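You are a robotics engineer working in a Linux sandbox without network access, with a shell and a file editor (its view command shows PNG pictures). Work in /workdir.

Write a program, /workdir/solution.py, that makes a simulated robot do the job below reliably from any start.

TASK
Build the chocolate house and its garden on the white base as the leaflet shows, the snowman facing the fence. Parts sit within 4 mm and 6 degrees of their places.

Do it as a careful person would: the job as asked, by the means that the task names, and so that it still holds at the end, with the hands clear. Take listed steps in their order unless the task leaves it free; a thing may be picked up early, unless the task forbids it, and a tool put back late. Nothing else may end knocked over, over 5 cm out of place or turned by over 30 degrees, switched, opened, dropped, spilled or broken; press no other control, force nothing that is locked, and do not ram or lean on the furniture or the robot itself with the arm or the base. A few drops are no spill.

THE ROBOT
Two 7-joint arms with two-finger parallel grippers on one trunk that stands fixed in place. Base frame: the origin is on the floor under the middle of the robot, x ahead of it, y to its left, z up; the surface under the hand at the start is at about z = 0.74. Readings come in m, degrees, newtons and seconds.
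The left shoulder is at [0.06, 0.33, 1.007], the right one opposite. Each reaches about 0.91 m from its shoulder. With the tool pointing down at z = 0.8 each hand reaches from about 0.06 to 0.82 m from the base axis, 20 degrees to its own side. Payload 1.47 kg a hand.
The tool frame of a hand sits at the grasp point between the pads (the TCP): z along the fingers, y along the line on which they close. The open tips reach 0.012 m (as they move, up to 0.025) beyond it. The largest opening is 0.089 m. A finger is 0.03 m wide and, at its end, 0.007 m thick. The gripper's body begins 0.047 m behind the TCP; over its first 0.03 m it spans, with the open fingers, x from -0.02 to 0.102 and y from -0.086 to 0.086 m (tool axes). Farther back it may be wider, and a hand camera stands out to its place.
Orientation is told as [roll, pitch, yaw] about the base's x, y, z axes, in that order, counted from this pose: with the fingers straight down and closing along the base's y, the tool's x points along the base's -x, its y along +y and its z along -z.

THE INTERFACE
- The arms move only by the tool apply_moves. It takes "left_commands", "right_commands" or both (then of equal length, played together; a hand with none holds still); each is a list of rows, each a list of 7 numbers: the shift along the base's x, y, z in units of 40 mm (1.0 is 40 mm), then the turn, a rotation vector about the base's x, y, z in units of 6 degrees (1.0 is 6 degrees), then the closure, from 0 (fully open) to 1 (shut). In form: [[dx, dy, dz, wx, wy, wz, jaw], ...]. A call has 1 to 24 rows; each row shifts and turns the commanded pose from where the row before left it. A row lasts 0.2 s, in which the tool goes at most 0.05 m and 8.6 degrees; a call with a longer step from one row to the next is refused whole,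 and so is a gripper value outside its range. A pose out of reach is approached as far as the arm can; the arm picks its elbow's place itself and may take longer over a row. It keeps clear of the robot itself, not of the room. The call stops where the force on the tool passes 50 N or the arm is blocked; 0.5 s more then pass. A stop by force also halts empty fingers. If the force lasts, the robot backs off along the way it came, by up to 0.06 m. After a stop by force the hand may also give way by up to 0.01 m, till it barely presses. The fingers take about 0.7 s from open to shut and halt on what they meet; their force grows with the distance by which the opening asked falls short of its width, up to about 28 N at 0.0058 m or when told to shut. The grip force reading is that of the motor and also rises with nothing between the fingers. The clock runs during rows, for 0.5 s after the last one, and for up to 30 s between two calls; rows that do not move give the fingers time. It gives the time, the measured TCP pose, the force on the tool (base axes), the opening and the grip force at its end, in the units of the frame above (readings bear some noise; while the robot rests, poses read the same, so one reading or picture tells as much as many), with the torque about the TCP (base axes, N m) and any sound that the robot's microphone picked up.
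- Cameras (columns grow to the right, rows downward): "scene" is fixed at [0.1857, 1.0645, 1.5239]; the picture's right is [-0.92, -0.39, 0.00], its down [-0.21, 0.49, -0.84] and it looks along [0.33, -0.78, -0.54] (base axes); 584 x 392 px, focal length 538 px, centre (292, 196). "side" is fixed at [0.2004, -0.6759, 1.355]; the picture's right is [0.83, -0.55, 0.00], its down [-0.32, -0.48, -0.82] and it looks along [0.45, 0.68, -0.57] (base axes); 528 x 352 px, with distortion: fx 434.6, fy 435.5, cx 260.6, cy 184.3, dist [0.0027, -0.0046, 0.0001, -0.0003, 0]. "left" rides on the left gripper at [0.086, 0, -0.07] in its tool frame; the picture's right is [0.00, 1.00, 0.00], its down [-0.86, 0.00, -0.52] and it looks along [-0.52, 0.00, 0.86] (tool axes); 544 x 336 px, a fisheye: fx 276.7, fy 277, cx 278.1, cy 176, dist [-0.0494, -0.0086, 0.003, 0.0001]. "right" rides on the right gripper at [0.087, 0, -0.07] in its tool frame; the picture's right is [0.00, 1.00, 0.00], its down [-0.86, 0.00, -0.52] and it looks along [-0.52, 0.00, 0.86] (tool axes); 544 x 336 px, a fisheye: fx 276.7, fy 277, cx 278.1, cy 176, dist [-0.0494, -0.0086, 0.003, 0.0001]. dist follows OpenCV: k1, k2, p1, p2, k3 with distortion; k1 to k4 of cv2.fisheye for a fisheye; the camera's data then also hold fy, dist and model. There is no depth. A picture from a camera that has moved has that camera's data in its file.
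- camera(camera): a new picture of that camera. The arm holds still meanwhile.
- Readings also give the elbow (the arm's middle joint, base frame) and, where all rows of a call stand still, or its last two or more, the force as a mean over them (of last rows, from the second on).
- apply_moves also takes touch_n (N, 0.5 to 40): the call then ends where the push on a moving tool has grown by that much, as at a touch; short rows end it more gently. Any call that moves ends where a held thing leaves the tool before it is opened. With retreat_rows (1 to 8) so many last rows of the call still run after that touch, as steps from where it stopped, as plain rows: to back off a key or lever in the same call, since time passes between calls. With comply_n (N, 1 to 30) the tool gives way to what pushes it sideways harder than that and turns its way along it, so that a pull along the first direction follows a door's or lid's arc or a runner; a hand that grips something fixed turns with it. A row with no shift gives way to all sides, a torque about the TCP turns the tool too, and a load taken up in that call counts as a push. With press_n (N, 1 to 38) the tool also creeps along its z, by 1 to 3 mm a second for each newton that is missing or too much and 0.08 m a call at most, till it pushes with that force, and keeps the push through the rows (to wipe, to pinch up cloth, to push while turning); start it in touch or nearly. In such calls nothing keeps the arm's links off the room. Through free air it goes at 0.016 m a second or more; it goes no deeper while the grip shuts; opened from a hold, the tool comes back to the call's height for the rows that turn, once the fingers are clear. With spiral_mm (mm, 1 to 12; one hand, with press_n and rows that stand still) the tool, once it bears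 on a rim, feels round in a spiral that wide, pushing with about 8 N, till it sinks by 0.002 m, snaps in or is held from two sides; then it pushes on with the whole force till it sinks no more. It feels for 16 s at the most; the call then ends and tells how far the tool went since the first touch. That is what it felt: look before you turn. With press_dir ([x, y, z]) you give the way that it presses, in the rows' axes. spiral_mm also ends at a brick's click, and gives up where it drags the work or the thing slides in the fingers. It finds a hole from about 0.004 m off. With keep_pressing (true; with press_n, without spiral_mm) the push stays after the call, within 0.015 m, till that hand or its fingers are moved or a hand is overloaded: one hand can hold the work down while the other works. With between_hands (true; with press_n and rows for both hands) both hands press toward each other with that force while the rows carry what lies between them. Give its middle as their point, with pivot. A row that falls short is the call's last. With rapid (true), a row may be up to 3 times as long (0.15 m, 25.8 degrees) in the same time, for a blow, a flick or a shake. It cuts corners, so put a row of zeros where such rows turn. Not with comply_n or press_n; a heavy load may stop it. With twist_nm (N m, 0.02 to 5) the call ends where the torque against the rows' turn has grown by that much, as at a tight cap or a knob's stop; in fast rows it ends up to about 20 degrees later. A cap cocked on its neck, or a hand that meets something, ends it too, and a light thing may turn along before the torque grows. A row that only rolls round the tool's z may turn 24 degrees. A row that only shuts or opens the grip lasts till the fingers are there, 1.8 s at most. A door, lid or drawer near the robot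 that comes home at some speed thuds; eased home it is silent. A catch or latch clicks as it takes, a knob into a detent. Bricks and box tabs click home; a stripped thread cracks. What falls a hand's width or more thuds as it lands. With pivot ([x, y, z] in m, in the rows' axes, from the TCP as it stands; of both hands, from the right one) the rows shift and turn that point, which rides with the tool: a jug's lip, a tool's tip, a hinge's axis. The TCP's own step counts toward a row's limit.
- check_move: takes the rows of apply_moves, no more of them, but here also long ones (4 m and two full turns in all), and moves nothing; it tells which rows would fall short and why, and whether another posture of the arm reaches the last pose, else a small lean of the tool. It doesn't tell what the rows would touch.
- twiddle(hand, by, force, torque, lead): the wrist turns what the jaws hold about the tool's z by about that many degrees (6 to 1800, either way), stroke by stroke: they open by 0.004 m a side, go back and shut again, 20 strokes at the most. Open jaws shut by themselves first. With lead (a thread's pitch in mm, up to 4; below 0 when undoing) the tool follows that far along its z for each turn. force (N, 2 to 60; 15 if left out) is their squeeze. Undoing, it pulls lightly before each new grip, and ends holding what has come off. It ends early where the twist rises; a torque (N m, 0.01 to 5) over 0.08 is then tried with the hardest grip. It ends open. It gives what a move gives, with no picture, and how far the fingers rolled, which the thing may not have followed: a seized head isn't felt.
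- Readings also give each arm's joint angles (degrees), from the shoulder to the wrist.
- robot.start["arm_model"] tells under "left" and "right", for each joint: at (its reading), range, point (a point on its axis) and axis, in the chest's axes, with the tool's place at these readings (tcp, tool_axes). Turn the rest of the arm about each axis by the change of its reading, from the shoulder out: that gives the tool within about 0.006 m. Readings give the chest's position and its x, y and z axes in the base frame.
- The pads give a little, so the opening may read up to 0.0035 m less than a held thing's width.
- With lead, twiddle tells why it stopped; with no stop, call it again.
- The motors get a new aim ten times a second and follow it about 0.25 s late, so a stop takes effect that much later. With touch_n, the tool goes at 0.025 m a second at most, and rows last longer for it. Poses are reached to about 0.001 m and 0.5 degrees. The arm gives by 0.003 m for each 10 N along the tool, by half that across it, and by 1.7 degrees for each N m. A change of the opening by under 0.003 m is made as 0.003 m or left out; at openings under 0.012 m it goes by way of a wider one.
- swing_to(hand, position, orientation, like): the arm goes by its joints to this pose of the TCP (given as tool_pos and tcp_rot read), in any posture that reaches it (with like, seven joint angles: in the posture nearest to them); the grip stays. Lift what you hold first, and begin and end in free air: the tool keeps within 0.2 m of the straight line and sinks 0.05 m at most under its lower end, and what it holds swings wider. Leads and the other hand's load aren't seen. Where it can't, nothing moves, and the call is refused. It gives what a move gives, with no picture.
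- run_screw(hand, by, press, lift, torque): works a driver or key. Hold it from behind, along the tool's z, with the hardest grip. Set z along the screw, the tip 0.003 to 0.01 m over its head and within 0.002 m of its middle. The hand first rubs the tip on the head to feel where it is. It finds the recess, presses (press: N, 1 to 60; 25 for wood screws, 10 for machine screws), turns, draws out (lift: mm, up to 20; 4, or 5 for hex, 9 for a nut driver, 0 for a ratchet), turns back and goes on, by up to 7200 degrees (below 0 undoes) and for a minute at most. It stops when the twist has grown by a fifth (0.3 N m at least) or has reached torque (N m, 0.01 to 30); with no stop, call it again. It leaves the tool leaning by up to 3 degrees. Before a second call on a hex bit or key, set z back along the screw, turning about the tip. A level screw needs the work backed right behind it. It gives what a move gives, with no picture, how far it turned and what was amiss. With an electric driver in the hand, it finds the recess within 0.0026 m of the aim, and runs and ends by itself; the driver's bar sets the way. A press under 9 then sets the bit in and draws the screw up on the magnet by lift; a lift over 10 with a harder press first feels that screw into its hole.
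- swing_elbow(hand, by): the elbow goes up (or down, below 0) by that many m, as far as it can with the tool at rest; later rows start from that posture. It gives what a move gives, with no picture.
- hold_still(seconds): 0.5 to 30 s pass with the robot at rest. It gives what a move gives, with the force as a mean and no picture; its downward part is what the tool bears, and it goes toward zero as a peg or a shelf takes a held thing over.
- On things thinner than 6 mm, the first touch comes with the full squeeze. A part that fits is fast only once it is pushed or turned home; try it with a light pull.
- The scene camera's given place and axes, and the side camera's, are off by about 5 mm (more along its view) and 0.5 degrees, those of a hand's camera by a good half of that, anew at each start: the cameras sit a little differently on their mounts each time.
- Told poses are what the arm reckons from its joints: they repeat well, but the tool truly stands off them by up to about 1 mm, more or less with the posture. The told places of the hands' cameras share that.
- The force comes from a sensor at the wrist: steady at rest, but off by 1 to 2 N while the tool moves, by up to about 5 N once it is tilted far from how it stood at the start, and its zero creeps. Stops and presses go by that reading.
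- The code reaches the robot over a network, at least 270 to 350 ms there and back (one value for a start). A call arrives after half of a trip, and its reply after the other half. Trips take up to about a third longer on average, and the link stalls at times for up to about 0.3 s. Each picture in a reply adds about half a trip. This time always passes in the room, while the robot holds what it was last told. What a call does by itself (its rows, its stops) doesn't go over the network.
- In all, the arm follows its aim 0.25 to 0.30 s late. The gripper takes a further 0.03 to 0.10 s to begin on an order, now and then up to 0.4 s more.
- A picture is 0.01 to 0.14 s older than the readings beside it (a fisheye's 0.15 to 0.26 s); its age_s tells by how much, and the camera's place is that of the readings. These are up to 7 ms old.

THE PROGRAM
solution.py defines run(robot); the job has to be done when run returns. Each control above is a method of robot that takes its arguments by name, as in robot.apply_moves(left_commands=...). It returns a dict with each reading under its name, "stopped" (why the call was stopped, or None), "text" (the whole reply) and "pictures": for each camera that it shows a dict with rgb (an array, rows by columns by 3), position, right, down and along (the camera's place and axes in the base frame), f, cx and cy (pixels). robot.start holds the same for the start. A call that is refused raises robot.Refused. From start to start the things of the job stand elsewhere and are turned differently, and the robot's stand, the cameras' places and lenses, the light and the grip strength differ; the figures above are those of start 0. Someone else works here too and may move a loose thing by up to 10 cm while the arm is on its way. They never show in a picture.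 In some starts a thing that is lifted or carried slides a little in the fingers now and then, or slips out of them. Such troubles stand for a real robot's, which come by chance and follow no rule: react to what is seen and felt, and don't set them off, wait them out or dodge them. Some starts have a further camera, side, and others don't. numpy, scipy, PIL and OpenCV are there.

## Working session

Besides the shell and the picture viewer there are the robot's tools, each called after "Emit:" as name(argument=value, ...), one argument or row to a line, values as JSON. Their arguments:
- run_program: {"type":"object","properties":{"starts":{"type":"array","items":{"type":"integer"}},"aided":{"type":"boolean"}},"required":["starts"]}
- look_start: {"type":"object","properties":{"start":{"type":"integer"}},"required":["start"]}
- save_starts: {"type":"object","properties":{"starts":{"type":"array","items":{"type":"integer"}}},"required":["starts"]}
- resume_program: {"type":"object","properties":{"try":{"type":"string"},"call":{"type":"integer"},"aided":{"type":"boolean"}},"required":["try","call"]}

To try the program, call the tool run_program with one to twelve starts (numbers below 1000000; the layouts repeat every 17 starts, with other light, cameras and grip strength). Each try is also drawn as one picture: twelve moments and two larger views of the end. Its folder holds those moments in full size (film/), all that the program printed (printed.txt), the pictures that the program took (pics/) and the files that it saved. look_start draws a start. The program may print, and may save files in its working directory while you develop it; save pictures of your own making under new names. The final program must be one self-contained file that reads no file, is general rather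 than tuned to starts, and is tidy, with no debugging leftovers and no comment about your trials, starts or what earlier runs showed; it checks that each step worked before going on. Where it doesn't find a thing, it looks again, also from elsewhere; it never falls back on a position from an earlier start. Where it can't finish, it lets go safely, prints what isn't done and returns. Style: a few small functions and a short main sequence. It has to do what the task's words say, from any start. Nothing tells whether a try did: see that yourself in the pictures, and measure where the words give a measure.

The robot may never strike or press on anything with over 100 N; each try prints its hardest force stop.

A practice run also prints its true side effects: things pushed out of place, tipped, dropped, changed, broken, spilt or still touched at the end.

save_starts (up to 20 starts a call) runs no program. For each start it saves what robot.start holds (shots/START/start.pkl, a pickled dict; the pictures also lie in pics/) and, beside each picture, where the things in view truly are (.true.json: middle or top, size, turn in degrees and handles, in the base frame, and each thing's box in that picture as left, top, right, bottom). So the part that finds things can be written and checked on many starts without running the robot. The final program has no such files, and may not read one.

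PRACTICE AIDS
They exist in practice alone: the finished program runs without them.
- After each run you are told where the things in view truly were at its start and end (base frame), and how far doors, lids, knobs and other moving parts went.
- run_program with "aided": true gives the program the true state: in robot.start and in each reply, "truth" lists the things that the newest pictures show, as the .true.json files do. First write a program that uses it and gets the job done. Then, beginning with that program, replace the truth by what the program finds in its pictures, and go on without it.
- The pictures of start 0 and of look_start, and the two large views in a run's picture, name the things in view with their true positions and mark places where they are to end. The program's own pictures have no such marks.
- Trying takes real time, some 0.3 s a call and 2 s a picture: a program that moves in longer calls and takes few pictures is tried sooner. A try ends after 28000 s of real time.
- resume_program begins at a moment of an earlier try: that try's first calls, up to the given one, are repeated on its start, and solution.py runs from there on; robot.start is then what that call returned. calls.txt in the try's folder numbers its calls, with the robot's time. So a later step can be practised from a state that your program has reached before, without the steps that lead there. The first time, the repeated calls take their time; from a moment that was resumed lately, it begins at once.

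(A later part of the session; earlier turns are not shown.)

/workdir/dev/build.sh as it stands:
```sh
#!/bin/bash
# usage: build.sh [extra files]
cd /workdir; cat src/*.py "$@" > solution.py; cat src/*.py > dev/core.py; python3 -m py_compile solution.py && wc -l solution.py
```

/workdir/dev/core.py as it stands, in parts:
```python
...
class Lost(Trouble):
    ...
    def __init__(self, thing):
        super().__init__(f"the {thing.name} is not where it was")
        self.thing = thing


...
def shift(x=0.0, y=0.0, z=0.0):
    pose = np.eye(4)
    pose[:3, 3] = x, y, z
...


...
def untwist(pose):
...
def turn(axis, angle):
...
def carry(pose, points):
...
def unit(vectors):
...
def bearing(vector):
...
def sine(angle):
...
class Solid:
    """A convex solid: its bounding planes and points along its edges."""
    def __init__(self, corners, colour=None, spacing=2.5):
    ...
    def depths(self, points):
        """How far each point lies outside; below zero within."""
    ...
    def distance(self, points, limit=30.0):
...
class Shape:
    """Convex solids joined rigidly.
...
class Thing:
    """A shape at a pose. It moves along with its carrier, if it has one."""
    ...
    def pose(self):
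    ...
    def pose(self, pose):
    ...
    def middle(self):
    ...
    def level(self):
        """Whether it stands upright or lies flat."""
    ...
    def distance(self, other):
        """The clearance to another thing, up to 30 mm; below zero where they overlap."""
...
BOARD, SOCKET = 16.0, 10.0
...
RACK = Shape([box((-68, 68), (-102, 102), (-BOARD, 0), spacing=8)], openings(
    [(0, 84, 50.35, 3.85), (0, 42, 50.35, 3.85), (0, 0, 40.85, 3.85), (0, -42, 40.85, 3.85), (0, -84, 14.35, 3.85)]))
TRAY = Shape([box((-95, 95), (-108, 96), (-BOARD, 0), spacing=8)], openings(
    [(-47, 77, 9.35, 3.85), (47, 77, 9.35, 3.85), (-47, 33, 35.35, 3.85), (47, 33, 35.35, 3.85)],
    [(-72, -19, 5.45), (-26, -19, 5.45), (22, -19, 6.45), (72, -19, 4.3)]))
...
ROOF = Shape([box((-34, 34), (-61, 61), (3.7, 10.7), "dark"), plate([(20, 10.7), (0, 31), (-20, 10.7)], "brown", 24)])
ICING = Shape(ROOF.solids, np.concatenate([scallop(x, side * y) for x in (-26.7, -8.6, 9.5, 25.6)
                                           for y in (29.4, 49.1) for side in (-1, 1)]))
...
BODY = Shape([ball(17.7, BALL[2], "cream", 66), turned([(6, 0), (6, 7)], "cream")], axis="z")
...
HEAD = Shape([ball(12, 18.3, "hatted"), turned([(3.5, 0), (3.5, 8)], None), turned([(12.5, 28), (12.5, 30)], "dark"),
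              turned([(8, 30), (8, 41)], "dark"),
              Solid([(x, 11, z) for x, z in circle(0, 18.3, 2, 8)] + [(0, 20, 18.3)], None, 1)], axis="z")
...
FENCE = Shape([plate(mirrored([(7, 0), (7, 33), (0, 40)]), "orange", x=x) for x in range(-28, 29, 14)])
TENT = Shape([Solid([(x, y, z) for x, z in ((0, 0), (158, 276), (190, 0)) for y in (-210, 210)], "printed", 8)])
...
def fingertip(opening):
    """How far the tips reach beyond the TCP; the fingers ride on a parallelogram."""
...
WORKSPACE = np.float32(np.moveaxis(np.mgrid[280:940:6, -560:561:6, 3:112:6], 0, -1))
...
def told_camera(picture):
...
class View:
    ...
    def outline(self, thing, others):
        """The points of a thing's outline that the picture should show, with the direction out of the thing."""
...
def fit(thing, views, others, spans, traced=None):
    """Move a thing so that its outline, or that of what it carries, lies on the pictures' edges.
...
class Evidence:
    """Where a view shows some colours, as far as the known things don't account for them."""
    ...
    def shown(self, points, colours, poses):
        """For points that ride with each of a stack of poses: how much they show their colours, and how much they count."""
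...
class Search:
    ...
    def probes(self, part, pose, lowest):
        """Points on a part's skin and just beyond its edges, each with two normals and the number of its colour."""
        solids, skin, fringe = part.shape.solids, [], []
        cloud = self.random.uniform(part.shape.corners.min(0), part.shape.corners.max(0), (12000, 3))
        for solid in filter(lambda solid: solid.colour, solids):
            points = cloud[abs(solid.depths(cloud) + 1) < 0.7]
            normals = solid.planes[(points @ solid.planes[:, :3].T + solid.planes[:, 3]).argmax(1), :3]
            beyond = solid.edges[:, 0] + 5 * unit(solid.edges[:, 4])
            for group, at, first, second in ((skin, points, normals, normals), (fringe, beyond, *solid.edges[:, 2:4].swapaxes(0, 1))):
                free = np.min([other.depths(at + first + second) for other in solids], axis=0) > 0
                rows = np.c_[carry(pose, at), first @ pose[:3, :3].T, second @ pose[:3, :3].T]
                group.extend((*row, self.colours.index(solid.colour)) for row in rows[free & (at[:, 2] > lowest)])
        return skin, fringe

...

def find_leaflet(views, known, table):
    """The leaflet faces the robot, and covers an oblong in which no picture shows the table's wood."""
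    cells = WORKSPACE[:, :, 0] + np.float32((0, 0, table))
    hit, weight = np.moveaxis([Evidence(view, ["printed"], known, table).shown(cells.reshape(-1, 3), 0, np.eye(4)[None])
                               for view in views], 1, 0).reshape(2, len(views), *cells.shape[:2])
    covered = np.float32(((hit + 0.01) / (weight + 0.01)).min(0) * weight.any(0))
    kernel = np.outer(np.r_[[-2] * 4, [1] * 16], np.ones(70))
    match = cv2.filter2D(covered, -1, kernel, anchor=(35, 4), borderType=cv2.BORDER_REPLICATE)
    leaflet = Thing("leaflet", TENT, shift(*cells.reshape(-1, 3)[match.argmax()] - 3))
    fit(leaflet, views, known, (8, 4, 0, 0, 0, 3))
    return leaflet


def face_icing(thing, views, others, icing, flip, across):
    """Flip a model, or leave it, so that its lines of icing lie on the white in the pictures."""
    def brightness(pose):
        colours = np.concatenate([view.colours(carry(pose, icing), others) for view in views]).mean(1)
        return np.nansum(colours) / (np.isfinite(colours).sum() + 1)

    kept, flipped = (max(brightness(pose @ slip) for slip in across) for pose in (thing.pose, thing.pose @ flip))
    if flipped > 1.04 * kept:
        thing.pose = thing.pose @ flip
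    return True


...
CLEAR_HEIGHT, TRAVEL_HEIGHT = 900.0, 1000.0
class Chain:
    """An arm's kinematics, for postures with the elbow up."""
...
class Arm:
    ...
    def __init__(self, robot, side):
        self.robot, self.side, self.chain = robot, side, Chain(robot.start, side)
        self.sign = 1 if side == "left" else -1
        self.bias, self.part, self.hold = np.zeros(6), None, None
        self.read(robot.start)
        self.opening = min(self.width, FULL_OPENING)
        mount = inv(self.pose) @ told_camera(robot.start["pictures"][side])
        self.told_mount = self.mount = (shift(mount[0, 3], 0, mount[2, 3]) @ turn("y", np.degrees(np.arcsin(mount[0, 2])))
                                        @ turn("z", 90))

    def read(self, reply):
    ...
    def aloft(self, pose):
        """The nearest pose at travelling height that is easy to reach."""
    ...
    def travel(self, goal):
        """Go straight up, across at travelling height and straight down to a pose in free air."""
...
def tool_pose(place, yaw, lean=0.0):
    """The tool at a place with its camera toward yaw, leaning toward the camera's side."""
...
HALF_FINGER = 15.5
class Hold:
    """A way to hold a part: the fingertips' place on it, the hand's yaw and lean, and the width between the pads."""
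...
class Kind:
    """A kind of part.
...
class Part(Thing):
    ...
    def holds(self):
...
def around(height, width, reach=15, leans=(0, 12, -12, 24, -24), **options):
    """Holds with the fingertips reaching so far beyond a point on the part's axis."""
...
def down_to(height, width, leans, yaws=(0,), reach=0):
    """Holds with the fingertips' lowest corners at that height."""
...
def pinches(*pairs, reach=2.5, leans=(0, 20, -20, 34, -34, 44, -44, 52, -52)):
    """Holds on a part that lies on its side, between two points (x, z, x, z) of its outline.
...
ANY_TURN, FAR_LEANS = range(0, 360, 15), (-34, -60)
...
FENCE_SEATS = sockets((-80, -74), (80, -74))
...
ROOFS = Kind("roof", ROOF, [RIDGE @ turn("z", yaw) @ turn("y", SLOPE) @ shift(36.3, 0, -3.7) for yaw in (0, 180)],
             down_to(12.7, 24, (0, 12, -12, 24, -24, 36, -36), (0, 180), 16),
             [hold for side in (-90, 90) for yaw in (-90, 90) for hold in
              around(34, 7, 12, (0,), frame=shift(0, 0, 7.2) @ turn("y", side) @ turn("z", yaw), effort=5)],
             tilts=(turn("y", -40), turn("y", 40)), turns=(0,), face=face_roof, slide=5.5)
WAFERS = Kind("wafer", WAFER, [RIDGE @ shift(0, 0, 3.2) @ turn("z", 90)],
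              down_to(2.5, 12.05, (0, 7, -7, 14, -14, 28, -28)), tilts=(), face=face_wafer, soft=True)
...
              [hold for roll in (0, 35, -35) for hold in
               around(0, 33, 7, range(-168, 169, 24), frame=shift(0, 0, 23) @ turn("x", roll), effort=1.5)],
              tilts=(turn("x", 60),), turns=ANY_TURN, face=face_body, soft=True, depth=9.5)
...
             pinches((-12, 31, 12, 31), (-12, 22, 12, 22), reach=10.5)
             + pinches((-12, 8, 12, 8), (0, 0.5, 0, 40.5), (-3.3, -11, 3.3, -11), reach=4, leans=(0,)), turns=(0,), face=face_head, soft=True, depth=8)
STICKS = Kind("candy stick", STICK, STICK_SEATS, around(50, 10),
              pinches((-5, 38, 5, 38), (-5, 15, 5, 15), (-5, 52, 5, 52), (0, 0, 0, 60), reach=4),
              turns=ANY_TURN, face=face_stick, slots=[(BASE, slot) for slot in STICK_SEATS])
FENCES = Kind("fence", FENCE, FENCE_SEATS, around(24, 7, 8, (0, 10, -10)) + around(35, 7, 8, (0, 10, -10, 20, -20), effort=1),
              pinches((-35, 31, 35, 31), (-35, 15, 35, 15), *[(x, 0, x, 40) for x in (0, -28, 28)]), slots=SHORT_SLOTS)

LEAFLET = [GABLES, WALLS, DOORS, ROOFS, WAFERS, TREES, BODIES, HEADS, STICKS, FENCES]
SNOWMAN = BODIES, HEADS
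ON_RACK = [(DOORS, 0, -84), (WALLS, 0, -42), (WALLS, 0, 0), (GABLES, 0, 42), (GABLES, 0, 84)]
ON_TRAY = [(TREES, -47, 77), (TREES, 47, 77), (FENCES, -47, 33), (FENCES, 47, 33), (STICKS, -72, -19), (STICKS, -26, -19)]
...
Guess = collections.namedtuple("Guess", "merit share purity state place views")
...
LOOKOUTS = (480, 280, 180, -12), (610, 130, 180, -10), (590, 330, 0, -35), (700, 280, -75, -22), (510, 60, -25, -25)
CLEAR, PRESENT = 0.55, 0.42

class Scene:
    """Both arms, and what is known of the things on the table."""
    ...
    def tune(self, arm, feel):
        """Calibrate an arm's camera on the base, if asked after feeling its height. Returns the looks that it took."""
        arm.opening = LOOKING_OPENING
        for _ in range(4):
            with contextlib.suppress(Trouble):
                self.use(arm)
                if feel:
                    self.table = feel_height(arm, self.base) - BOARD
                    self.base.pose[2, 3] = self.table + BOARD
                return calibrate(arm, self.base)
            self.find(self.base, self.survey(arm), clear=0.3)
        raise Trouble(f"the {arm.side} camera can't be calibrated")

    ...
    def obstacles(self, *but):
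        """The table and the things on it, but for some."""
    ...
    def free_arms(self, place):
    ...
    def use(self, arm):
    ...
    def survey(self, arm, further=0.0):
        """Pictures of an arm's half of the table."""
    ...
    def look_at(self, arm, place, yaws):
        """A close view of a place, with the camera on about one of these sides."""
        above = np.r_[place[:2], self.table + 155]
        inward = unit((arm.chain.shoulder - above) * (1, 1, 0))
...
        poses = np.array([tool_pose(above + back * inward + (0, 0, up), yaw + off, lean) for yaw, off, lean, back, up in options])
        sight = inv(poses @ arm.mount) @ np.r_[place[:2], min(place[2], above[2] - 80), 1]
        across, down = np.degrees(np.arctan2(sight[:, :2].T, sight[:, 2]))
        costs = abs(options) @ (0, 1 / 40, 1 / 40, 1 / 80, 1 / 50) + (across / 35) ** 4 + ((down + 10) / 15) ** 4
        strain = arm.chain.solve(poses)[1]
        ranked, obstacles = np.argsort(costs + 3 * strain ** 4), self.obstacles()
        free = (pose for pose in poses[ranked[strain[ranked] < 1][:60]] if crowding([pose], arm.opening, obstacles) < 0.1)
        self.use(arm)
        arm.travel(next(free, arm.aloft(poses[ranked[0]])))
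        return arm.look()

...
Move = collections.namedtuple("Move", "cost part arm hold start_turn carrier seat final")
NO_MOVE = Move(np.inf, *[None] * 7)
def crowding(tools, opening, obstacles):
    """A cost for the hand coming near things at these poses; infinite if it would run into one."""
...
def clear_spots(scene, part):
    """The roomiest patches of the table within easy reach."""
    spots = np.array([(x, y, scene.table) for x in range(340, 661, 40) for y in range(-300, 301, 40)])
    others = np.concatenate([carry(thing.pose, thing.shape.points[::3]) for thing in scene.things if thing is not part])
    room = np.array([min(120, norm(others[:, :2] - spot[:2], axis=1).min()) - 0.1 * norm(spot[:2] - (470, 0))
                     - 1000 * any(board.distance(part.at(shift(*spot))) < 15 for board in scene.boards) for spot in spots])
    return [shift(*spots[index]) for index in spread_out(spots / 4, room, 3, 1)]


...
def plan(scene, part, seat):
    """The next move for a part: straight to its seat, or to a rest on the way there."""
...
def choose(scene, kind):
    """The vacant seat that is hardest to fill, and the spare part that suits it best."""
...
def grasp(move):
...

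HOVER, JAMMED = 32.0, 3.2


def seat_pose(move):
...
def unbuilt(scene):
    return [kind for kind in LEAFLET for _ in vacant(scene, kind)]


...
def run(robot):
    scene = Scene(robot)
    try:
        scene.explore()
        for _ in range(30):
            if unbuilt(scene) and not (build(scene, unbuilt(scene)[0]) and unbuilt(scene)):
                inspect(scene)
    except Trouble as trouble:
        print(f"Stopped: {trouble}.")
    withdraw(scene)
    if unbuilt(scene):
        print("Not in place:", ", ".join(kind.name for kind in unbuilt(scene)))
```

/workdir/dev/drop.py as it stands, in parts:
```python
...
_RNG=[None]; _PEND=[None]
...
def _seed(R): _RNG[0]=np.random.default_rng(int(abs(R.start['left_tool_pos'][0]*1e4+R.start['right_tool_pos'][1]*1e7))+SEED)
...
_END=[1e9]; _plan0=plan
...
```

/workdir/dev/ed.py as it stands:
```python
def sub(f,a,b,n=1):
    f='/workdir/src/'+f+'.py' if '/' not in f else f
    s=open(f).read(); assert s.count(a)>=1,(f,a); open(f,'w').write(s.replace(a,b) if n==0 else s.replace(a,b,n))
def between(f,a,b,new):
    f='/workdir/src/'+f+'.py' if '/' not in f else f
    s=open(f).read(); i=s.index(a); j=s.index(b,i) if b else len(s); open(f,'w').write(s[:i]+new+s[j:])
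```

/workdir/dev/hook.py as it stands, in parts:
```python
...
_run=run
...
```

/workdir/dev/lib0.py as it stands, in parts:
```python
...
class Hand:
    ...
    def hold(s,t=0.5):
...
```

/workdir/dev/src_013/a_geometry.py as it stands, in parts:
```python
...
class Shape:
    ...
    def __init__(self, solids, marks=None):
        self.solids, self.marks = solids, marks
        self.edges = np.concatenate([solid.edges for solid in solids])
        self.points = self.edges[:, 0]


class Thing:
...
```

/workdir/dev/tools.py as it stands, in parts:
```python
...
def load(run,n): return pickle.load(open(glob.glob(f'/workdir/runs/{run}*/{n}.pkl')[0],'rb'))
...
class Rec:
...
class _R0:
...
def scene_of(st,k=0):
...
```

View /workdir/v/m1.png

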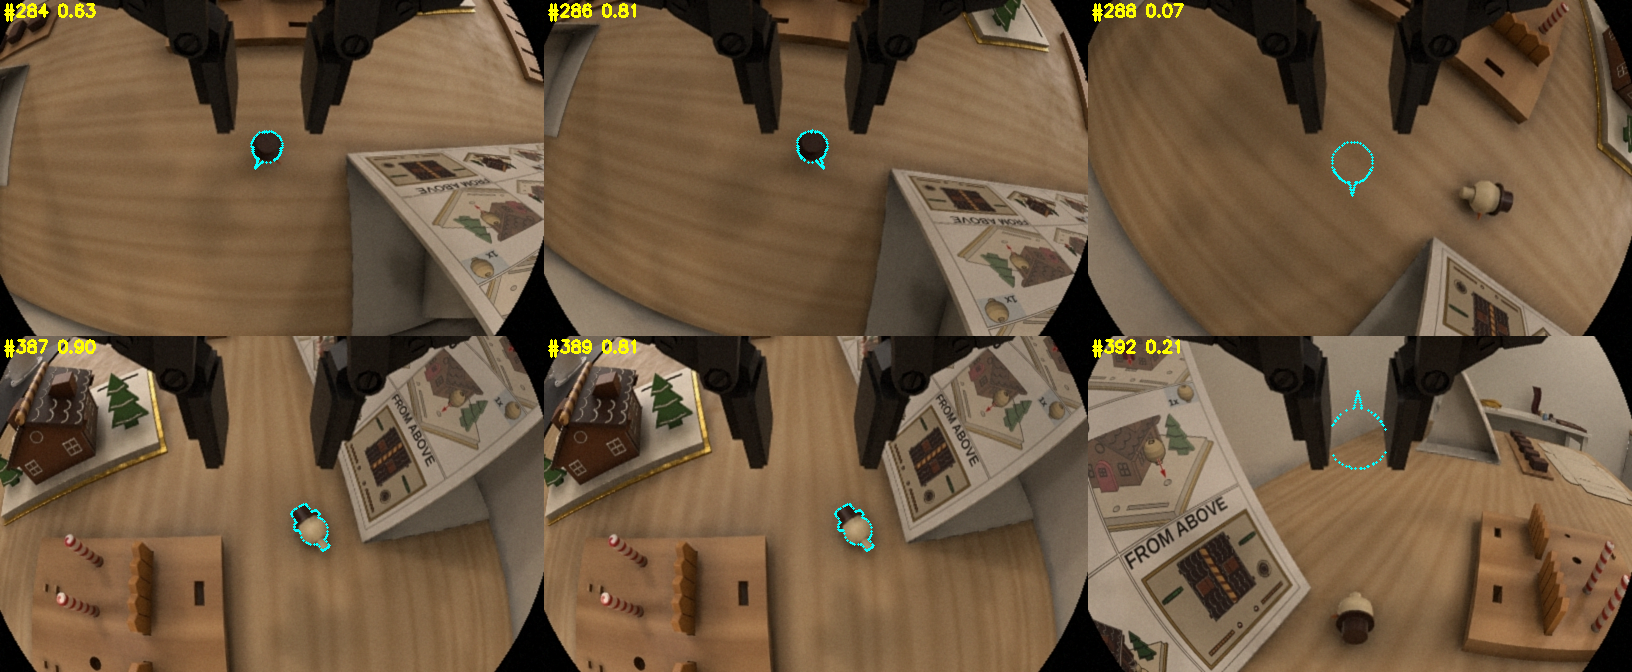

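```bash
cd /workdir; ls dev | tr '\n' ' '; cat > dev/t_a.py <<'E'
from tools import *
for run in ['019_start%d'%s for s in range(17,25)]+['022_start%d'%s for s in range(25,34)]:
    R=Rec(run); sc=scene_of(sorted(R.d['states'].items())[0][1][1])
    print(run[9:],' '.join('%s(%.0f,%.0f,%.0f)'%(t.name[-4:],*t.pose[:2,3],bearing(t.pose[:3,0])) for t in sc.things if t.carrier is None))
for k in range(17):
    s=pickle.load(open(f'/workdir/shots/{k}/start.pkl','rb')); print(Chain(s,'left').shoulder.round(),end=' ')
E
dev/py dev/t_a.py
```

```text
ba.py ba2.py build.sh cam.py core.py drop.py e1.py e2.py e3.py e4.py e5.py e6.py e7.py ed.py hook.py kin.py lay.py lg lib0.py limit.py n_search.py n_show.py n_waf.py py show.py src_013 src_018 src_019 src_020 src_021 src_022 t_a.py t_b.py t_base.py t_body.py t_body2.py t_c.py t_col.py t_dims.py t_f0.py t_face.py t_fall.py t_fall2.py t_fall3.py t_find.py t_h.py t_hand.py t_init.py t_l.py t_l2.py t_l3.py t_l4.py t_lie.py t_lie2.py t_m.py t_marks.py t_mem.py t_p3.py t_pin.py t_plan.py t_r.py t_rack.py t_roof.py t_search.py t_slide.py t_top.py t_top2.py t_tray.py t_waf.py t_z.py tools.py v1.py v2.py v3.py v4.py v5.py x1.py x2.py x3.py x4.py x5.py x6.py x_head.py x_quick.py 17 base(584,114,-95) rack(503,347,-90) tray(611,-146,-90) roof(763,108,-161) roof(768,-49,180) body(757,-299,-130) head(510,-329,-55)
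18 base(430,86,-7) rack(557,349,-116) tray(567,-202,-91) roof(655,135,165) roof(718,-11,179) body(401,-113,-165) head(461,-363,170)
19 base(560,106,-90) rack(483,387,-100) tray(489,-144,-91) roof(716,27,179) roof(360,140,-3) body(687,-137,54) head(418,9,-33)
20 base(443,152,-7) rack(669,354,-90) tray(556,-134,-107) roof(710,198,-167) roof(743,42,178) body(493,-289,-167) head(719,-143,31)
21 base(541,10,154) rack(680,259,-84) tray(538,-259,-89) roof(767,-53,-174) roof(759,94,-176) body(662,-442,-151) head(758,-336,83)
22 base(400,123,4) rack(597,379,-80) tray(572,-164,-90) roof(661,14,-173) roof(697,205,-170) body(387,-47,80) head(591,-303,-149)
23 base(496,-3,28) rack(493,275,-84) tray(560,-270,-91) roof(722,80,-172) roof(740,-73,-179) body(580,-424,169) head(733,-271,-122)
24 base(366,27,12) rack(462,289,-53) tray(573,-215,-90) roof(713,-6,176) roof(697,172,-163) body(410,-142,62) head(645,-373,-160)
25 base(499,77,6) rack(492,297,-99) tray(627,-201,-92) roof(717,-18,-180) roof(716,135,177) body(561,-353,90) head(463,-250,44)
26 base(446,-16,-161) rack(559,273,-88) tray(571,-265,-90) roof(682,-54,-158) roof(694,98,170) body(537,-439,93) head(784,-256,-122)
27 base(416,94,-155) rack(457,335,-97) tray(571,-165,-90) roof(668,30,-180) roof(662,291,35) body(372,-219,162) head(716,-108,-87)
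28 base(607,13,-85) rack(562,259,-97) tray(583,-284,-76) roof(768,88,-178) roof(769,-75,180) body(744,-331,-107) head(789,-221,137)
29 base(441,40,-12) rack(634,278,-109) tray(456,-232,-82) roof(661,88,-179) roof(685,-153,169) body(601,-345,-156) head(562,-421,5)
30 base(592,93,-90) rack(551,341,-79) tray(630,-176,-89) roof(769,12,-174) roof(767,272,169) body(432,-2,177) head(592,-524,84)
31 base(579,44,-90) rack(547,285,-94) tray(577,-244,-94) roof(754,-94,-166) roof(765,191,1) body(407,78,81) head(753,-258,-119)
32 base(421,146,-170) rack(527,385,-96) tray(636,-173,-75) roof(650,205,-146) roof(699,41,-171) body(348,-189,172) head(423,-32,104)
33 base(447,54,-177) rack(508,310,-97) tray(598,-248,-94) roof(672,-16,-157) roof(691,196,-166) body(339,-111,156) head(413,-209,133)
[  60.  330. 1007.] [  60.  330. 1007.] [  60.  330. 1007.] [  60.  330. 1007.] [  60.  330. 1007.] [  60.  330. 1007.] [  60.  330. 1007.] [  60.  330. 1007.] [  60.  330. 1007.] [  60.  330. 1007.] [  60.  330. 1007.] [  60.  330. 1007.] [  60.  330. 1007.] [  60.  330. 1007.] [  60.  330. 1007.] [  60.  330. 1007.] [  60.  330. 1007.] 
```

```bash
cd /workdir; cat > dev/t_syn.py <<'E'
from tools import *
from tools import _R0
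def flat(t):
    c=carry(t.pose,t.shape.corners)[:,:2]; c=c[ConvexHull(c).vertices]
    return Thing('f',Shape([Solid([(x,y,z) for x,y in c for z in (-200,200)],spacing=4)]))
def dist(a,b):
    A,B=flat(a),flat(b); out=[]
    for p,q in ((A,B),(B,A)):
        P=q.shape.points.copy(); P[:,2]=0; out.append(p.shape.solids[0].depths(P).min())
    return min(out)
def layout(seed,margin=14):
    rng=np.random.default_rng(seed); U=rng.uniform; sc=Scene(_R0(0)); T=sc.table
    while 1:
        sc.base.pose=shift(U(360,620),U(-20,160),T+BOARD)@turn('z',U(0,360))
        leaf=Thing('leaflet',TENT,shift(rng.choice([780,835]),U(-10,155),T))
        rack=Thing('rack',RACK,shift(U(450,690),U(255,390),T+BOARD)@turn('z',-90+U(-35,35)))
        tray=Thing('tray',TRAY,shift(U(450,640),U(-290,-130),T+BOARD)@turn('z',-90+U(-20,20)))
        L=[sc.base,leaf,rack,tray]
        if min(dist(a,b) for a,b in itertools.combinations(L,2))<margin: continue
        for kind in (ROOFS,ROOFS,BODIES,HEADS):
            for _ in range(100):
                if kind is ROOFS: p=shift(U(640,775) if U()<.85 else U(340,700),U(-160,300),T)@turn('z',rng.choice([0,180])+U(-35,35))
                else:
                    r,a=U(120,290),U(0,360); p=shift(*(tray.pose[:2,3]+r*np.array([sine(a+90),sine(a)])),T)@turn('z',U(0,360))
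                    if p[0,3]<330 or p[1,3]<-460 or norm(p[:2,3]-(60,-330))>860: continue
                t=Part(kind,p)
                if min(dist(t,o) for o in L)>margin: L.append(t); break
        if len(L)==8: break
    sc.things=L+[Part(k,shift(x,y,-SOCKET),b) for b,load in ((rack,ON_RACK),(tray,ON_TRAY)) for k,x,y in load]+[Part(WAFERS,shift(0,-77.3,0),tray)]
    return sc
def sim(sc):
    out=[]
    while unbuilt(sc):
        kind=unbuilt(sc)[0]; part,seat=choose(sc,kind)
        for n in range(5):
            m=plan(sc,part,seat)
            if m is NO_MOVE: out.append('\n   STUCK %s at %s'%(kind.name,part.middle.round())); part.state=sc.base,seat,True; break
            if m.cost>4 or not m.final: out.append('%s%s%.0f'%('' if m.final else '*' if m.carrier else '^',kind.name[-4:],m.cost))
            part.state=m.carrier,m.seat,True
            if m.final: break
        part.seat=seat
    return out
if __name__=='__main__':
    if sys.argv[1]=='gaps':
        for run in ['019_start%d'%s for s in range(17,25)]+['022_start%d'%s for s in range(25,34)]:
            sc=scene_of(sorted(Rec(run).d['states'].items())[0][1][1]); L=[t for t in sc.things if t.carrier is None]
            print(run[9:],[round(min(dist(a,b) for b in L if b is not a)) for a in L])
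    else:
        for s in range(*map(int,sys.argv[1:])):
            t0=time.time(); sc=layout(s); print(s,untwist(sc.base.pose)[[0,1,5]].round(),*sim(sc),'%.0fs'%(time.time()-t0),flush=True)
E
dev/py dev/t_syn.py gaps | tr '\n' ' '; (timeout 500 dev/py dev/t_syn.py 0 60 2 > /tmp/a 2>&1 & timeout 500 dev/py dev/t_syn.py 1 60 2 > /tmp/b 2>&1; wait); cat /tmp/a /tmp/b
```

```text
17 [25, 25, 25, 22, 22, 42, 76] 18 [40, 34, 37, 16, 16, 42, 55] 19 [24, 57, 24, 31, 49, 83, 40] 20 [53, 17, 39, 17, 26, 54, 39] 21 [24, 40, 27, 25, 24, 72, 65] 22 [61, 59, 17, 17, 59, 60, 32] 23 [31, 59, 31, 28, 28, 41, 64] 24 [32, 32, 37, 46, 46, 37, 49] 25 [30, 30, 28, 28, 29, 41, 42] 26 [43, 39, 36, 16, 16, 61, 104] 27 [24, 24, 36, 39, 30, 73, 36] 28 [24, 26, 31, 37, 24, 31, 72] 29 [33, 30, 23, 30, 71, 23, 51] 30 [33, 33, 24, 24, 33, 52, 239] 31 [31, 33, 43, 31, 62, 64, 68] 32 [39, 31, 33, 31, 33, 142, 72] 33 [31, 31, 55, 31, 31, 52, 66] 0 [361. 134.  12.] ^roof4 24s
2 [ 399.   58. -119.] *door4 20s
4 [605.  72.  -9.] 21s
6 [500.  42. 133.] 17s
8 [ 543.   24. -133.] 23s
10 [582.  35. -11.] ^roof3 32s
12 [501.  -1.  93.] 18s
14 [592.  79. 152.] ^roof4 ^roof3 25s
16 [438.  81. 147.] 21s
18 [523. 122.   3.] 24s
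20 [430.  34.  26.] 20s
22 [389. 107. -51.] ence5 28s
24 [379. -17.   2.] ^roof4 41s
26 [488.  22.  24.] 20s
28 [ 449.   20. -143.] 24s
30 [421.  57.  33.] ^roof4 26s
32 [402.  83. 136.] 21s
34 [361. 137.  87.] 24s
36 [407.  52. -38.] ^roof3 34s
38 [522.  94.  70.] 22s
1 [500.  39. -76.] 23s
3 [382.  23. -72.] ^tick6 ^ence7 25s
5 [421.  58.  -9.] 22s
7 [402.  90.  16.] ^roof3 21s
9 [484. 123.  70.] 17s
11 [ 393.   70. -143.] *door3 18s
13 [ 430.   75. -124.] *door3 19s
15 [596.  64. -12.] ^roof3 17s
17 [ 580.    9. -159.] 27s
19 [383. 117. 165.] body4 18s
21 [531.  59.   0.] ^roof5 22s
23 [554.  75.  13.] 24s
25 [598.  44. -77.] ^roof3 26s
27 [407. 135. -33.] 28s
29 [ 373.   71. -173.] body6 20s
31 [470. 116. 164.] 21s
33 [475.  82. -33.] ^roof3 27s
35 [556.  43.  40.] 24s
37 [543.  99.  25.] 24s
39 [531.  18.  83.] 24s
41 [584.  41. 155.] ^ence6 24s
43 [606.  87. -21.] 21s
```

```bash
cd /workdir; cp -r src dev/src_024; awk 'length>120{print FILENAME":"FNR": "$0}' src/*.py; python3 -m pyflakes dev/core.py 2>&1 | head
```

```text
src/a_geometry.py:139:         self.points, self.corners = self.edges[:, 0], np.concatenate([np.zeros((1, 3))] + [solid.corners for solid in solids])
src/c_vision.py:89:         """For each colour of the kit, how much each pixel of the halved picture looks like it, next to the table's wood."""
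src/c_vision.py:170:         best = trials[sum(np.interp(trials @ slope, traces[0].offsets, row, 0, 0) for slope, row in zip(slopes, score)).argmax()]
src/c_vision.py:222:         self.scale = np.float32(np.polyfit(np.cos(angles), angles * np.polyval(view.lens, angles ** 2) / np.sin(angles), 3))
src/c_vision.py:225:         """For points that ride with each of a stack of poses: how much they show their colours, and how much they count."""
src/c_vision.py:233:         return self.maps[:, pixel + len(self.depth) * colours] * ((far < self.depth[pixel]) * (300 / far.clip(200)) ** 2)
src/c_vision.py:257:             for group, at, first, second in ((skin, points, normals, normals), (fringe, beyond, *solid.edges[:, 2:4].swapaxes(0, 1))):
src/c_vision.py:385:     turns = np.array([turn("z", yaw) for yaw in range(0, 360, 4)])[:, None] @ [turn("x", tilt) for tilt in range(21, 181, 3)]
src/c_vision.py:393:         score += np.nan_to_num((level[:, 1].min(1) - level[:, 0].mean(1)).clip(-0.05) - 0.05) * (3 * facing - 0.7).clip(0, 1)
src/d_arm.py:67:         self.told_mount = self.mount = (shift(mount[0, 3], 0, mount[2, 3]) @ turn("y", np.degrees(np.arcsin(mount[0, 2])))
src/e_parts.py:26:     def __init__(self, name, shape, seats, holds, fallen=(), tilts=(turn("x", 90),), turns=(0, 180), face=lambda *_: True,
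src/e_parts.py:46:         copy = Thing(self.name, ICING if self.shape is ROOF and self.upright else self.shape, self.pose @ shift(0, 0, -slid))
src/e_parts.py:52:     return [Hold((-reach * sine(lean), 0, height - reach * sine(90 + lean)), 0, lean, width, **options) for lean in leans]
src/e_parts.py:111: BODIES = Kind("snowman's body", BODY, [shift(97, -25, -9.5)], around(23, 33, 9, (0, 12, -12, 20, -20)) + around(23, 33, 9, FAR_LEANS, effort=1),
src/e_parts.py:115: HEADS = Kind("snowman's head", HEAD, [shift(97, -25, 21.3) @ turn("z", 180)], down_to(31, 15, (0, 12, -12, 22, -22), ANY_TURN) + down_to(31, 15, FAR_LEANS, ANY_TURN, 16),
src/e_parts.py:117:              + pinches((-12, 8, 12, 8), (0, 0.5, 0, 40.5), (-3.3, -11, 3.3, -11), reach=4, leans=(0,)), turns=(0,), face=face_head, soft=True, depth=8)
src/e_parts.py:121: FENCES = Kind("fence", FENCE, FENCE_SEATS, around(24, 7, 8, (0, 10, -10)) + around(35, 7, 8, (0, 10, -10, 20, -20), effort=1),
src/e_parts.py:127: ON_TRAY = [(TREES, -47, 77), (TREES, 47, 77), (FENCES, -47, 33), (FENCES, 47, 33), (STICKS, -72, -19), (STICKS, -26, -19)]
src/f_scene.py:80:             arm.travel(arm.aloft(tool_pose((x + further, y * arm.sign, TRAVEL_HEIGHT), (yaw + further / 2) * arm.sign, lean)))
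src/f_scene.py:88:         options = np.array(list(itertools.product(yaws, (0, -30, 30, -80, 80), (0, -20, 15, -35), (0, 40, 80, 130, 190), (0, 50))))
src/f_scene.py:89:         poses = np.array([tool_pose(above + back * inward + (0, 0, up), yaw + off, lean) for yaw, off, lean, back, up in options])
src/f_scene.py:95:         free = (pose for pose in poses[ranked[strain[ranked] < 1][:60]] if crowding([pose], arm.opening, obstacles) < 0.1)
src/f_scene.py:121:                 views = [view for arm in self.free_arms(thing.middle) for view in self.survey(arm, (0, 40, -50)[attempt // 3])]
src/f_scene.py:127:         tilts, levels = ([np.eye(4), *thing.kind.tilts], (0, 0, BOARD - SOCKET, BOARD, BOARD)) if fallen else ([np.eye(4)], [0])
src/f_scene.py:139:         """Where a thing may be, by its colours and its outline. It must rest on something, and not lie in another part."""
src/f_scene.py:157:                 yield Guess(score * share ** 2 * (1 + 0.15 * thing.level), share, purity, thing.state, thing.middle, best)
src/g_plan.py:92:             return Move(totals[0], part, scene.arms[arm], holds[hold], taken, goal.carrier, goal.local @ left, goal.final)
src/g_plan.py:100:                      - 1000 * any(board.distance(part.at(shift(*spot))) < 15 for board in scene.boards) for spot in spots])
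src/g_plan.py:160:             tool = tool_pose(above - (0, 0, drop - HALF_FINGER * abs(sine(lean))), yaw, lean) @ shift(0, 0, -fingertip(0))
src/h_job.py:17:     sides = bearing(planned[:3, 1]) + np.array([-30, 30]) if part.kind is HEADS else bearing(grasp(move)[:3, 0]) + np.array([-90, 90])
src/h_job.py:77:         part.pose = max((part.match([view], scene.things, spans, slid) for slid in (0, 10)), key=lambda match: match[0])[1]
src/h_job.py:166:     for attempt, (x, y) in enumerate([(0, 0), (0, 2.5), (0, 0), (0.7, 0.3), (-0.7, -0.3), (0, -2.5), (0, 0.7), (0, -0.7)]):
python3.13: No module named pyflakes
```

```bash
cd /workdir; cat > dev/e1.py <<'E'
from ed import *
sub('a_geometry','''        self.points, self.corners = self.edges[:, 0], np.concatenate([np.zeros((1, 3))] + [solid.corners for solid in solids])
''','''        self.points = self.edges[:, 0]
        self.corners = np.concatenate([np.zeros((1, 3))] + [solid.corners for solid in solids])
''')
sub('c_vision','"""For each colour of the kit, how much each pixel of the halved picture looks like it, next to the table\'s wood."""','"""How much each pixel of the halved picture looks like each colour, next to the table\'s wood."""')
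sub('c_vision','''        best = trials[sum(np.interp(trials @ slope, traces[0].offsets, row, 0, 0) for slope, row in zip(slopes, score)).argmax()]
''','''        met = sum(np.interp(trials @ slope, traces[0].offsets, row, 0, 0) for slope, row in zip(slopes, score))
        best = trials[met.argmax()]
''')
sub('c_vision','''        self.scale = np.float32(np.polyfit(np.cos(angles), angles * np.polyval(view.lens, angles ** 2) / np.sin(angles), 3))
''','''        radii = angles * np.polyval(view.lens, angles ** 2)
        self.scale = np.float32(np.polyfit(np.cos(angles), radii / np.sin(angles), 3))
''')
sub('c_vision','"""For points that ride with each of a stack of poses: how much they show their colours, and how much they count."""','"""For points at each of a stack of poses: how much they show their colours, and how much they count."""')
sub('c_vision','''        return self.maps[:, pixel + len(self.depth) * colours] * ((far < self.depth[pixel]) * (300 / far.clip(200)) ** 2)
''','''        weight = (far < self.depth[pixel]) * (300 / far.clip(200)) ** 2
        return self.maps[:, pixel + len(self.depth) * colours] * weight
''')
sub('c_vision','''            beyond = solid.edges[:, 0] + 5 * unit(solid.edges[:, 4])
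            for group, at, first, second in ((skin, points, normals, normals), (fringe, beyond, *solid.edges[:, 2:4].swapaxes(0, 1))):
''','''            edge, _, *faces, outward = solid.edges.swapaxes(0, 1)
            beyond = edge + 5 * unit(outward)
            for group, at, first, second in ((skin, points, normals, normals), (fringe, beyond, *faces)):
''')
sub('c_vision','''    turns = np.array([turn("z", yaw) for yaw in range(0, 360, 4)])[:, None] @ [turn("x", tilt) for tilt in range(21, 181, 3)]
    turns = turns.reshape(-1, 4, 4)
''','''    tilts = np.array([turn("x", tilt) for tilt in range(21, 181, 3)])
    turns = np.concatenate([turn("z", yaw) @ tilts for yaw in range(0, 360, 4)])
''')
sub('c_vision','''        score += np.nan_to_num((level[:, 1].min(1) - level[:, 0].mean(1)).clip(-0.05) - 0.05) * (3 * facing - 0.7).clip(0, 1)
''','''        darkness = level[:, 1].min(1) - level[:, 0].mean(1)
        score += np.nan_to_num(darkness.clip(-0.05) - 0.05) * (3 * facing - 0.7).clip(0, 1)
''')
between('c_vision','def find_leaflet','def face_icing','''def find_leaflet(views, known, table):
    """The leaflet faces the robot, and covers an oblong in which no picture shows the table's wood."""
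    cells = WORKSPACE[:, :, 0].reshape(-1, 3) + np.float32((0, 0, table))
    hit, weight = np.concatenate([Evidence(view, ["printed"], known, table).shown(cells, 0, np.eye(4)[None])
                                  for view in views], axis=1)
    covered = np.float32(((hit + 0.01) / (weight + 0.01)).min(0) * weight.any(0)).reshape(WORKSPACE.shape[:2])
    foot = np.outer([-2] * 4 + [1] * 16, np.ones(70))
    match = cv2.filter2D(covered, -1, foot, anchor=(35, 4), borderType=cv2.BORDER_REPLICATE)
    leaflet = Thing("leaflet", TENT, shift(*cells[match.argmax(), :2] - 3, table))
    fit(leaflet, views, known, (8, 4, 0, 0, 0, 3))
    return leaflet


''')
sub('d_arm','''        mount = inv(self.pose) @ told_camera(robot.start["pictures"][side])
        self.told_mount = self.mount = (shift(mount[0, 3], 0, mount[2, 3]) @ turn("y", np.degrees(np.arcsin(mount[0, 2])))
                                        @ turn("z", 90))
''','''        told = inv(self.pose) @ told_camera(robot.start["pictures"][side])
        pitch = np.degrees(np.arcsin(told[0, 2]))
        self.told_mount = self.mount = shift(told[0, 3], 0, told[2, 3]) @ turn("y", pitch) @ turn("z", 90)
''')
sub('e_parts','''    def __init__(self, name, shape, seats, holds, fallen=(), tilts=(turn("x", 90),), turns=(0, 180), face=lambda *_: True,
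                 soft=False, depth=SOCKET, slant=0.0, slide=0.0, slots=()):''','''    def __init__(self, name, shape, seats, holds, fallen=(), tilts=(turn("x", 90),), turns=(0, 180),
                 face=lambda *_: True, soft=False, depth=SOCKET, slant=0.0, slide=0.0, slots=()):''')
sub('e_parts','''        copy = Thing(self.name, ICING if self.shape is ROOF and self.upright else self.shape, self.pose @ shift(0, 0, -slid))
''','''        shape = ICING if self.shape is ROOF and self.upright else self.shape
        copy = Thing(self.name, shape, self.pose @ shift(0, 0, -slid))
''')
sub('e_parts','''    return [Hold((-reach * sine(lean), 0, height - reach * sine(90 + lean)), 0, lean, width, **options) for lean in leans]
''','''    return [Hold((-reach * sine(lean), 0, height - reach * sine(90 + lean)), 0, lean, width, **options)
            for lean in leans]
''')
between('e_parts','BODIES = Kind(','STICKS = Kind(','''BODIES = Kind("snowman's body", BODY, [shift(97, -25, -9.5)],
              around(23, 33, 9, (0, 12, -12, 20, -20)) + around(23, 33, 9, FAR_LEANS, effort=1),
              [hold for roll in (0, 35, -35) for hold in
               around(0, 33, 7, range(-168, 169, 24), frame=shift(0, 0, 23) @ turn("x", roll), effort=1.5)],
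              tilts=(turn("x", 60),), turns=ANY_TURN, face=face_body, soft=True, depth=9.5)
HEADS = Kind("snowman's head", HEAD, [shift(97, -25, 21.3) @ turn("z", 180)],
             down_to(31, 15, (0, 12, -12, 22, -22), ANY_TURN) + down_to(31, 15, FAR_LEANS, ANY_TURN, 16),
             pinches((-12, 31, 12, 31), (-12, 22, 12, 22), reach=10.5)
             + pinches((-12, 8, 12, 8), (0, 0.5, 0, 40.5), (-3.3, -11, 3.3, -11), reach=4, leans=(0,)),
             turns=(0,), face=face_head, soft=True, depth=8)
''')
sub('e_parts','FENCES = Kind("fence", FENCE, FENCE_SEATS, around(','FENCES = Kind("fence", FENCE, FENCE_SEATS,\n              around(')
sub('e_parts','(FENCES, 47, 33), (STICKS, -72','(FENCES, 47, 33),\n           (STICKS, -72')
sub('e_parts','LEAFLET = [','STEPS = [')
sub('h_job','for kind in LEAFLET','for kind in STEPS')
sub('f_scene','''            arm.travel(arm.aloft(tool_pose((x + further, y * arm.sign, TRAVEL_HEIGHT), (yaw + further / 2) * arm.sign, lean)))
''','''            pose = tool_pose((x + further, y * arm.sign, TRAVEL_HEIGHT), (yaw + further / 2) * arm.sign, lean)
            arm.travel(arm.aloft(pose))
''')
between('f_scene','        options = np.array(list(itertools.product(yaws','        sight = inv','''        options = np.array(list(itertools.product(yaws, *LOOK_VARIANTS)))
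        poses = np.array([tool_pose(above + back * inward + (0, 0, up), yaw + off, lean)
                          for yaw, off, lean, back, up in options])
''')
sub('f_scene','CLEAR, PRESENT','LOOK_VARIANTS = (0, -30, 30, -80, 80), (0, -20, 15, -35), (0, 40, 80, 130, 190), (0, 50)  # yaw, lean, back, up\nCLEAR, PRESENT')
between('f_scene','        ranked, obstacles = np.argsort','        self.use(arm)\n        arm.travel(next(free','''        ranked = np.argsort(costs + 3 * strain ** 4)
        reachable = poses[ranked[strain[ranked] < 1][:60]]
        free = (pose for pose in reachable if crowding([pose], arm.opening, self.obstacles()) < 0.1)
''')
sub('f_scene','''                views = [view for arm in self.free_arms(thing.middle) for view in self.survey(arm, (0, 40, -50)[attempt // 3])]
''','''                further = (0, 40, -50)[attempt // 3]
                views = [view for arm in self.free_arms(thing.middle) for view in self.survey(arm, further)]
''')
sub('f_scene','''        tilts, levels = ([np.eye(4), *thing.kind.tilts], (0, 0, BOARD - SOCKET, BOARD, BOARD)) if fallen else ([np.eye(4)], [0])
''','''        tilts = [np.eye(4), *(thing.kind.tilts if fallen else ())]
        levels = (0, 0, BOARD - SOCKET, BOARD, BOARD) if fallen else (0,)
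''')
sub('f_scene','"""Where a thing may be, by its colours and its outline. It must rest on something, and not lie in another part."""','"""Where a thing may be, by its colours and outline. It must rest on something, and not lie within it."""')
sub('f_scene','''                yield Guess(score * share ** 2 * (1 + 0.15 * thing.level), share, purity, thing.state, thing.middle, best)
''','''                merit = score * share ** 2 * (1 + 0.15 * thing.level)
                yield Guess(merit, share, purity, thing.state, thing.middle, best)
''')
sub('g_plan','''            return Move(totals[0], part, scene.arms[arm], holds[hold], taken, goal.carrier, goal.local @ left, goal.final)
''','''            return Move(totals[0], part, scene.arms[arm], holds[hold], taken,
                        goal.carrier, goal.local @ left, goal.final)
''')
between('g_plan','    room = np.array([min(120','    return [shift(*spots[index])','''    room = np.array([min(120, norm(others[:, :2] - spot[:2], axis=1).min()) for spot in spots])
    covered = np.array([any(board.distance(part.at(shift(*spot))) < 15 for board in scene.boards) for spot in spots])
    room -= 0.1 * norm(spots[:, :2] - (470, 0), axis=1) + 1000 * covered
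''')
sub('g_plan','''            tool = tool_pose(above - (0, 0, drop - HALF_FINGER * abs(sine(lean))), yaw, lean) @ shift(0, 0, -fingertip(0))
''','''            tool = Hold(above - (0, 0, drop - HALF_FINGER * abs(sine(lean))), yaw, lean, 0).pose
''')
sub('h_job','''    sides = bearing(planned[:3, 1]) + np.array([-30, 30]) if part.kind is HEADS else bearing(grasp(move)[:3, 0]) + np.array([-90, 90])
    arm.opening = move.hold.opening
    aside = scene.look_at(arm, part.middle, sides)
''','''    front, off = (planned[:3, 1], 30) if part.kind is HEADS else (grasp(move)[:3, 0], 90)
    arm.opening = move.hold.opening
    aside = scene.look_at(arm, part.middle, [bearing(front) - off, bearing(front) + off])
''')
sub('h_job','''        part.pose = max((part.match([view], scene.things, spans, slid) for slid in (0, 10)), key=lambda match: match[0])[1]
''','''        matches = [part.match([view], scene.things, spans, slid) for slid in (0, 10)]
        part.pose = max(matches, key=lambda match: match[0])[1]
''')
sub('h_job','''enumerate([(0, 0), (0, 2.5), (0, 0), (0.7, 0.3), (-0.7, -0.3), (0, -2.5), (0, 0.7), (0, -0.7)]):''','enumerate(AIMS):')
sub('h_job','HOVER, JAMMED = 32.0, 3.2\n','HOVER, JAMMED = 32.0, 3.2\nAIMS = (0, 0), (0, 2.5), (0, 0), (0.7, 0.3), (-0.7, -0.3), (0, -2.5), (0, 0.7), (0, -0.7)\n')
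sub('h_job','''    except Trouble as trouble:
        print(f"Stopped''','''    except (Trouble, robot.Refused) as trouble:
        print(f"Stopped''')
E
dev/py dev/e1.py; dev/build.sh; awk 'length>120{print FILENAME":"FNR": "$0}' src/*.py; timeout 300 dev/py dev/t_syn.py 0 3 > /tmp/a 2>&1 & dev/py dev/t_init.py 024_start30; wait; cat /tmp/a; dev/py dev/t_l3.py m1 022_start{25,30}
```

```text
1807 solution.py
30 70s base m0.7 s0.86 p0.76 | rack m0.8 s0.63 p0.74 | tray m2.3 s0.75 p0.77 | roof m1.9 s0.61 p0.82 | roof m2.0 s0.61 p0.83 | body m0.1 s0.47 p0.40 D7/147 | head m0.1 s0.60 p0.39
0 [361. 134.  12.] ^roof4 22s
1 [500.  39. -76.] 18s
2 [ 399.   58. -119.] *door4 16sTraceback (most recent call last):
  File "/workdir/dev/t_l3.py", line 10, in <module>
    core.fit=ff; th=find_leaflet(vs,sc.things+sc.bounds()[:1],sc.table); core.fit=f0
                                              ^^^^^^^^^
AttributeError: 'Scene' object has no attribute 'bounds'. Did you mean: 'boards'?
```

```bash
cd /workdir; sed -i 's/sc.things+sc.bounds()\[:1\]/sc.obstacles()/' dev/t_l3.py; dev/py dev/t_l3.py m1 022_start{25,30}; cat > dev/x_garden.py <<'E'
SEED=5
_build0=build; _N=[0]; _WHICH=[None]
def build(sc,kind):
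    if _WHICH[0] is None: _WHICH[0]=set(_RNG[0].choice(range(5,16),3,replace=False).tolist())
    n=16-len(unbuilt(sc))
    if n in _WHICH[0]:
        _WHICH[0].discard(n); _PEND[0]=_RNG[0].choice(['swing','swing','lift','descent'])
    return _build0(sc,kind)
def experiment(R):
    _seed(R); _END[0]=3000; _run(R)
E
dev/build.sh dev/hook.py dev/drop.py dev/x_garden.py
```

```text
022_start25 [781.  61.] 0.61 [775.2  59.3  -0.3] 2.2s
022_start30 [841. 103.] 0.61 [837.8 102.3  -2.7] 2.0s
1945 solution.py
```

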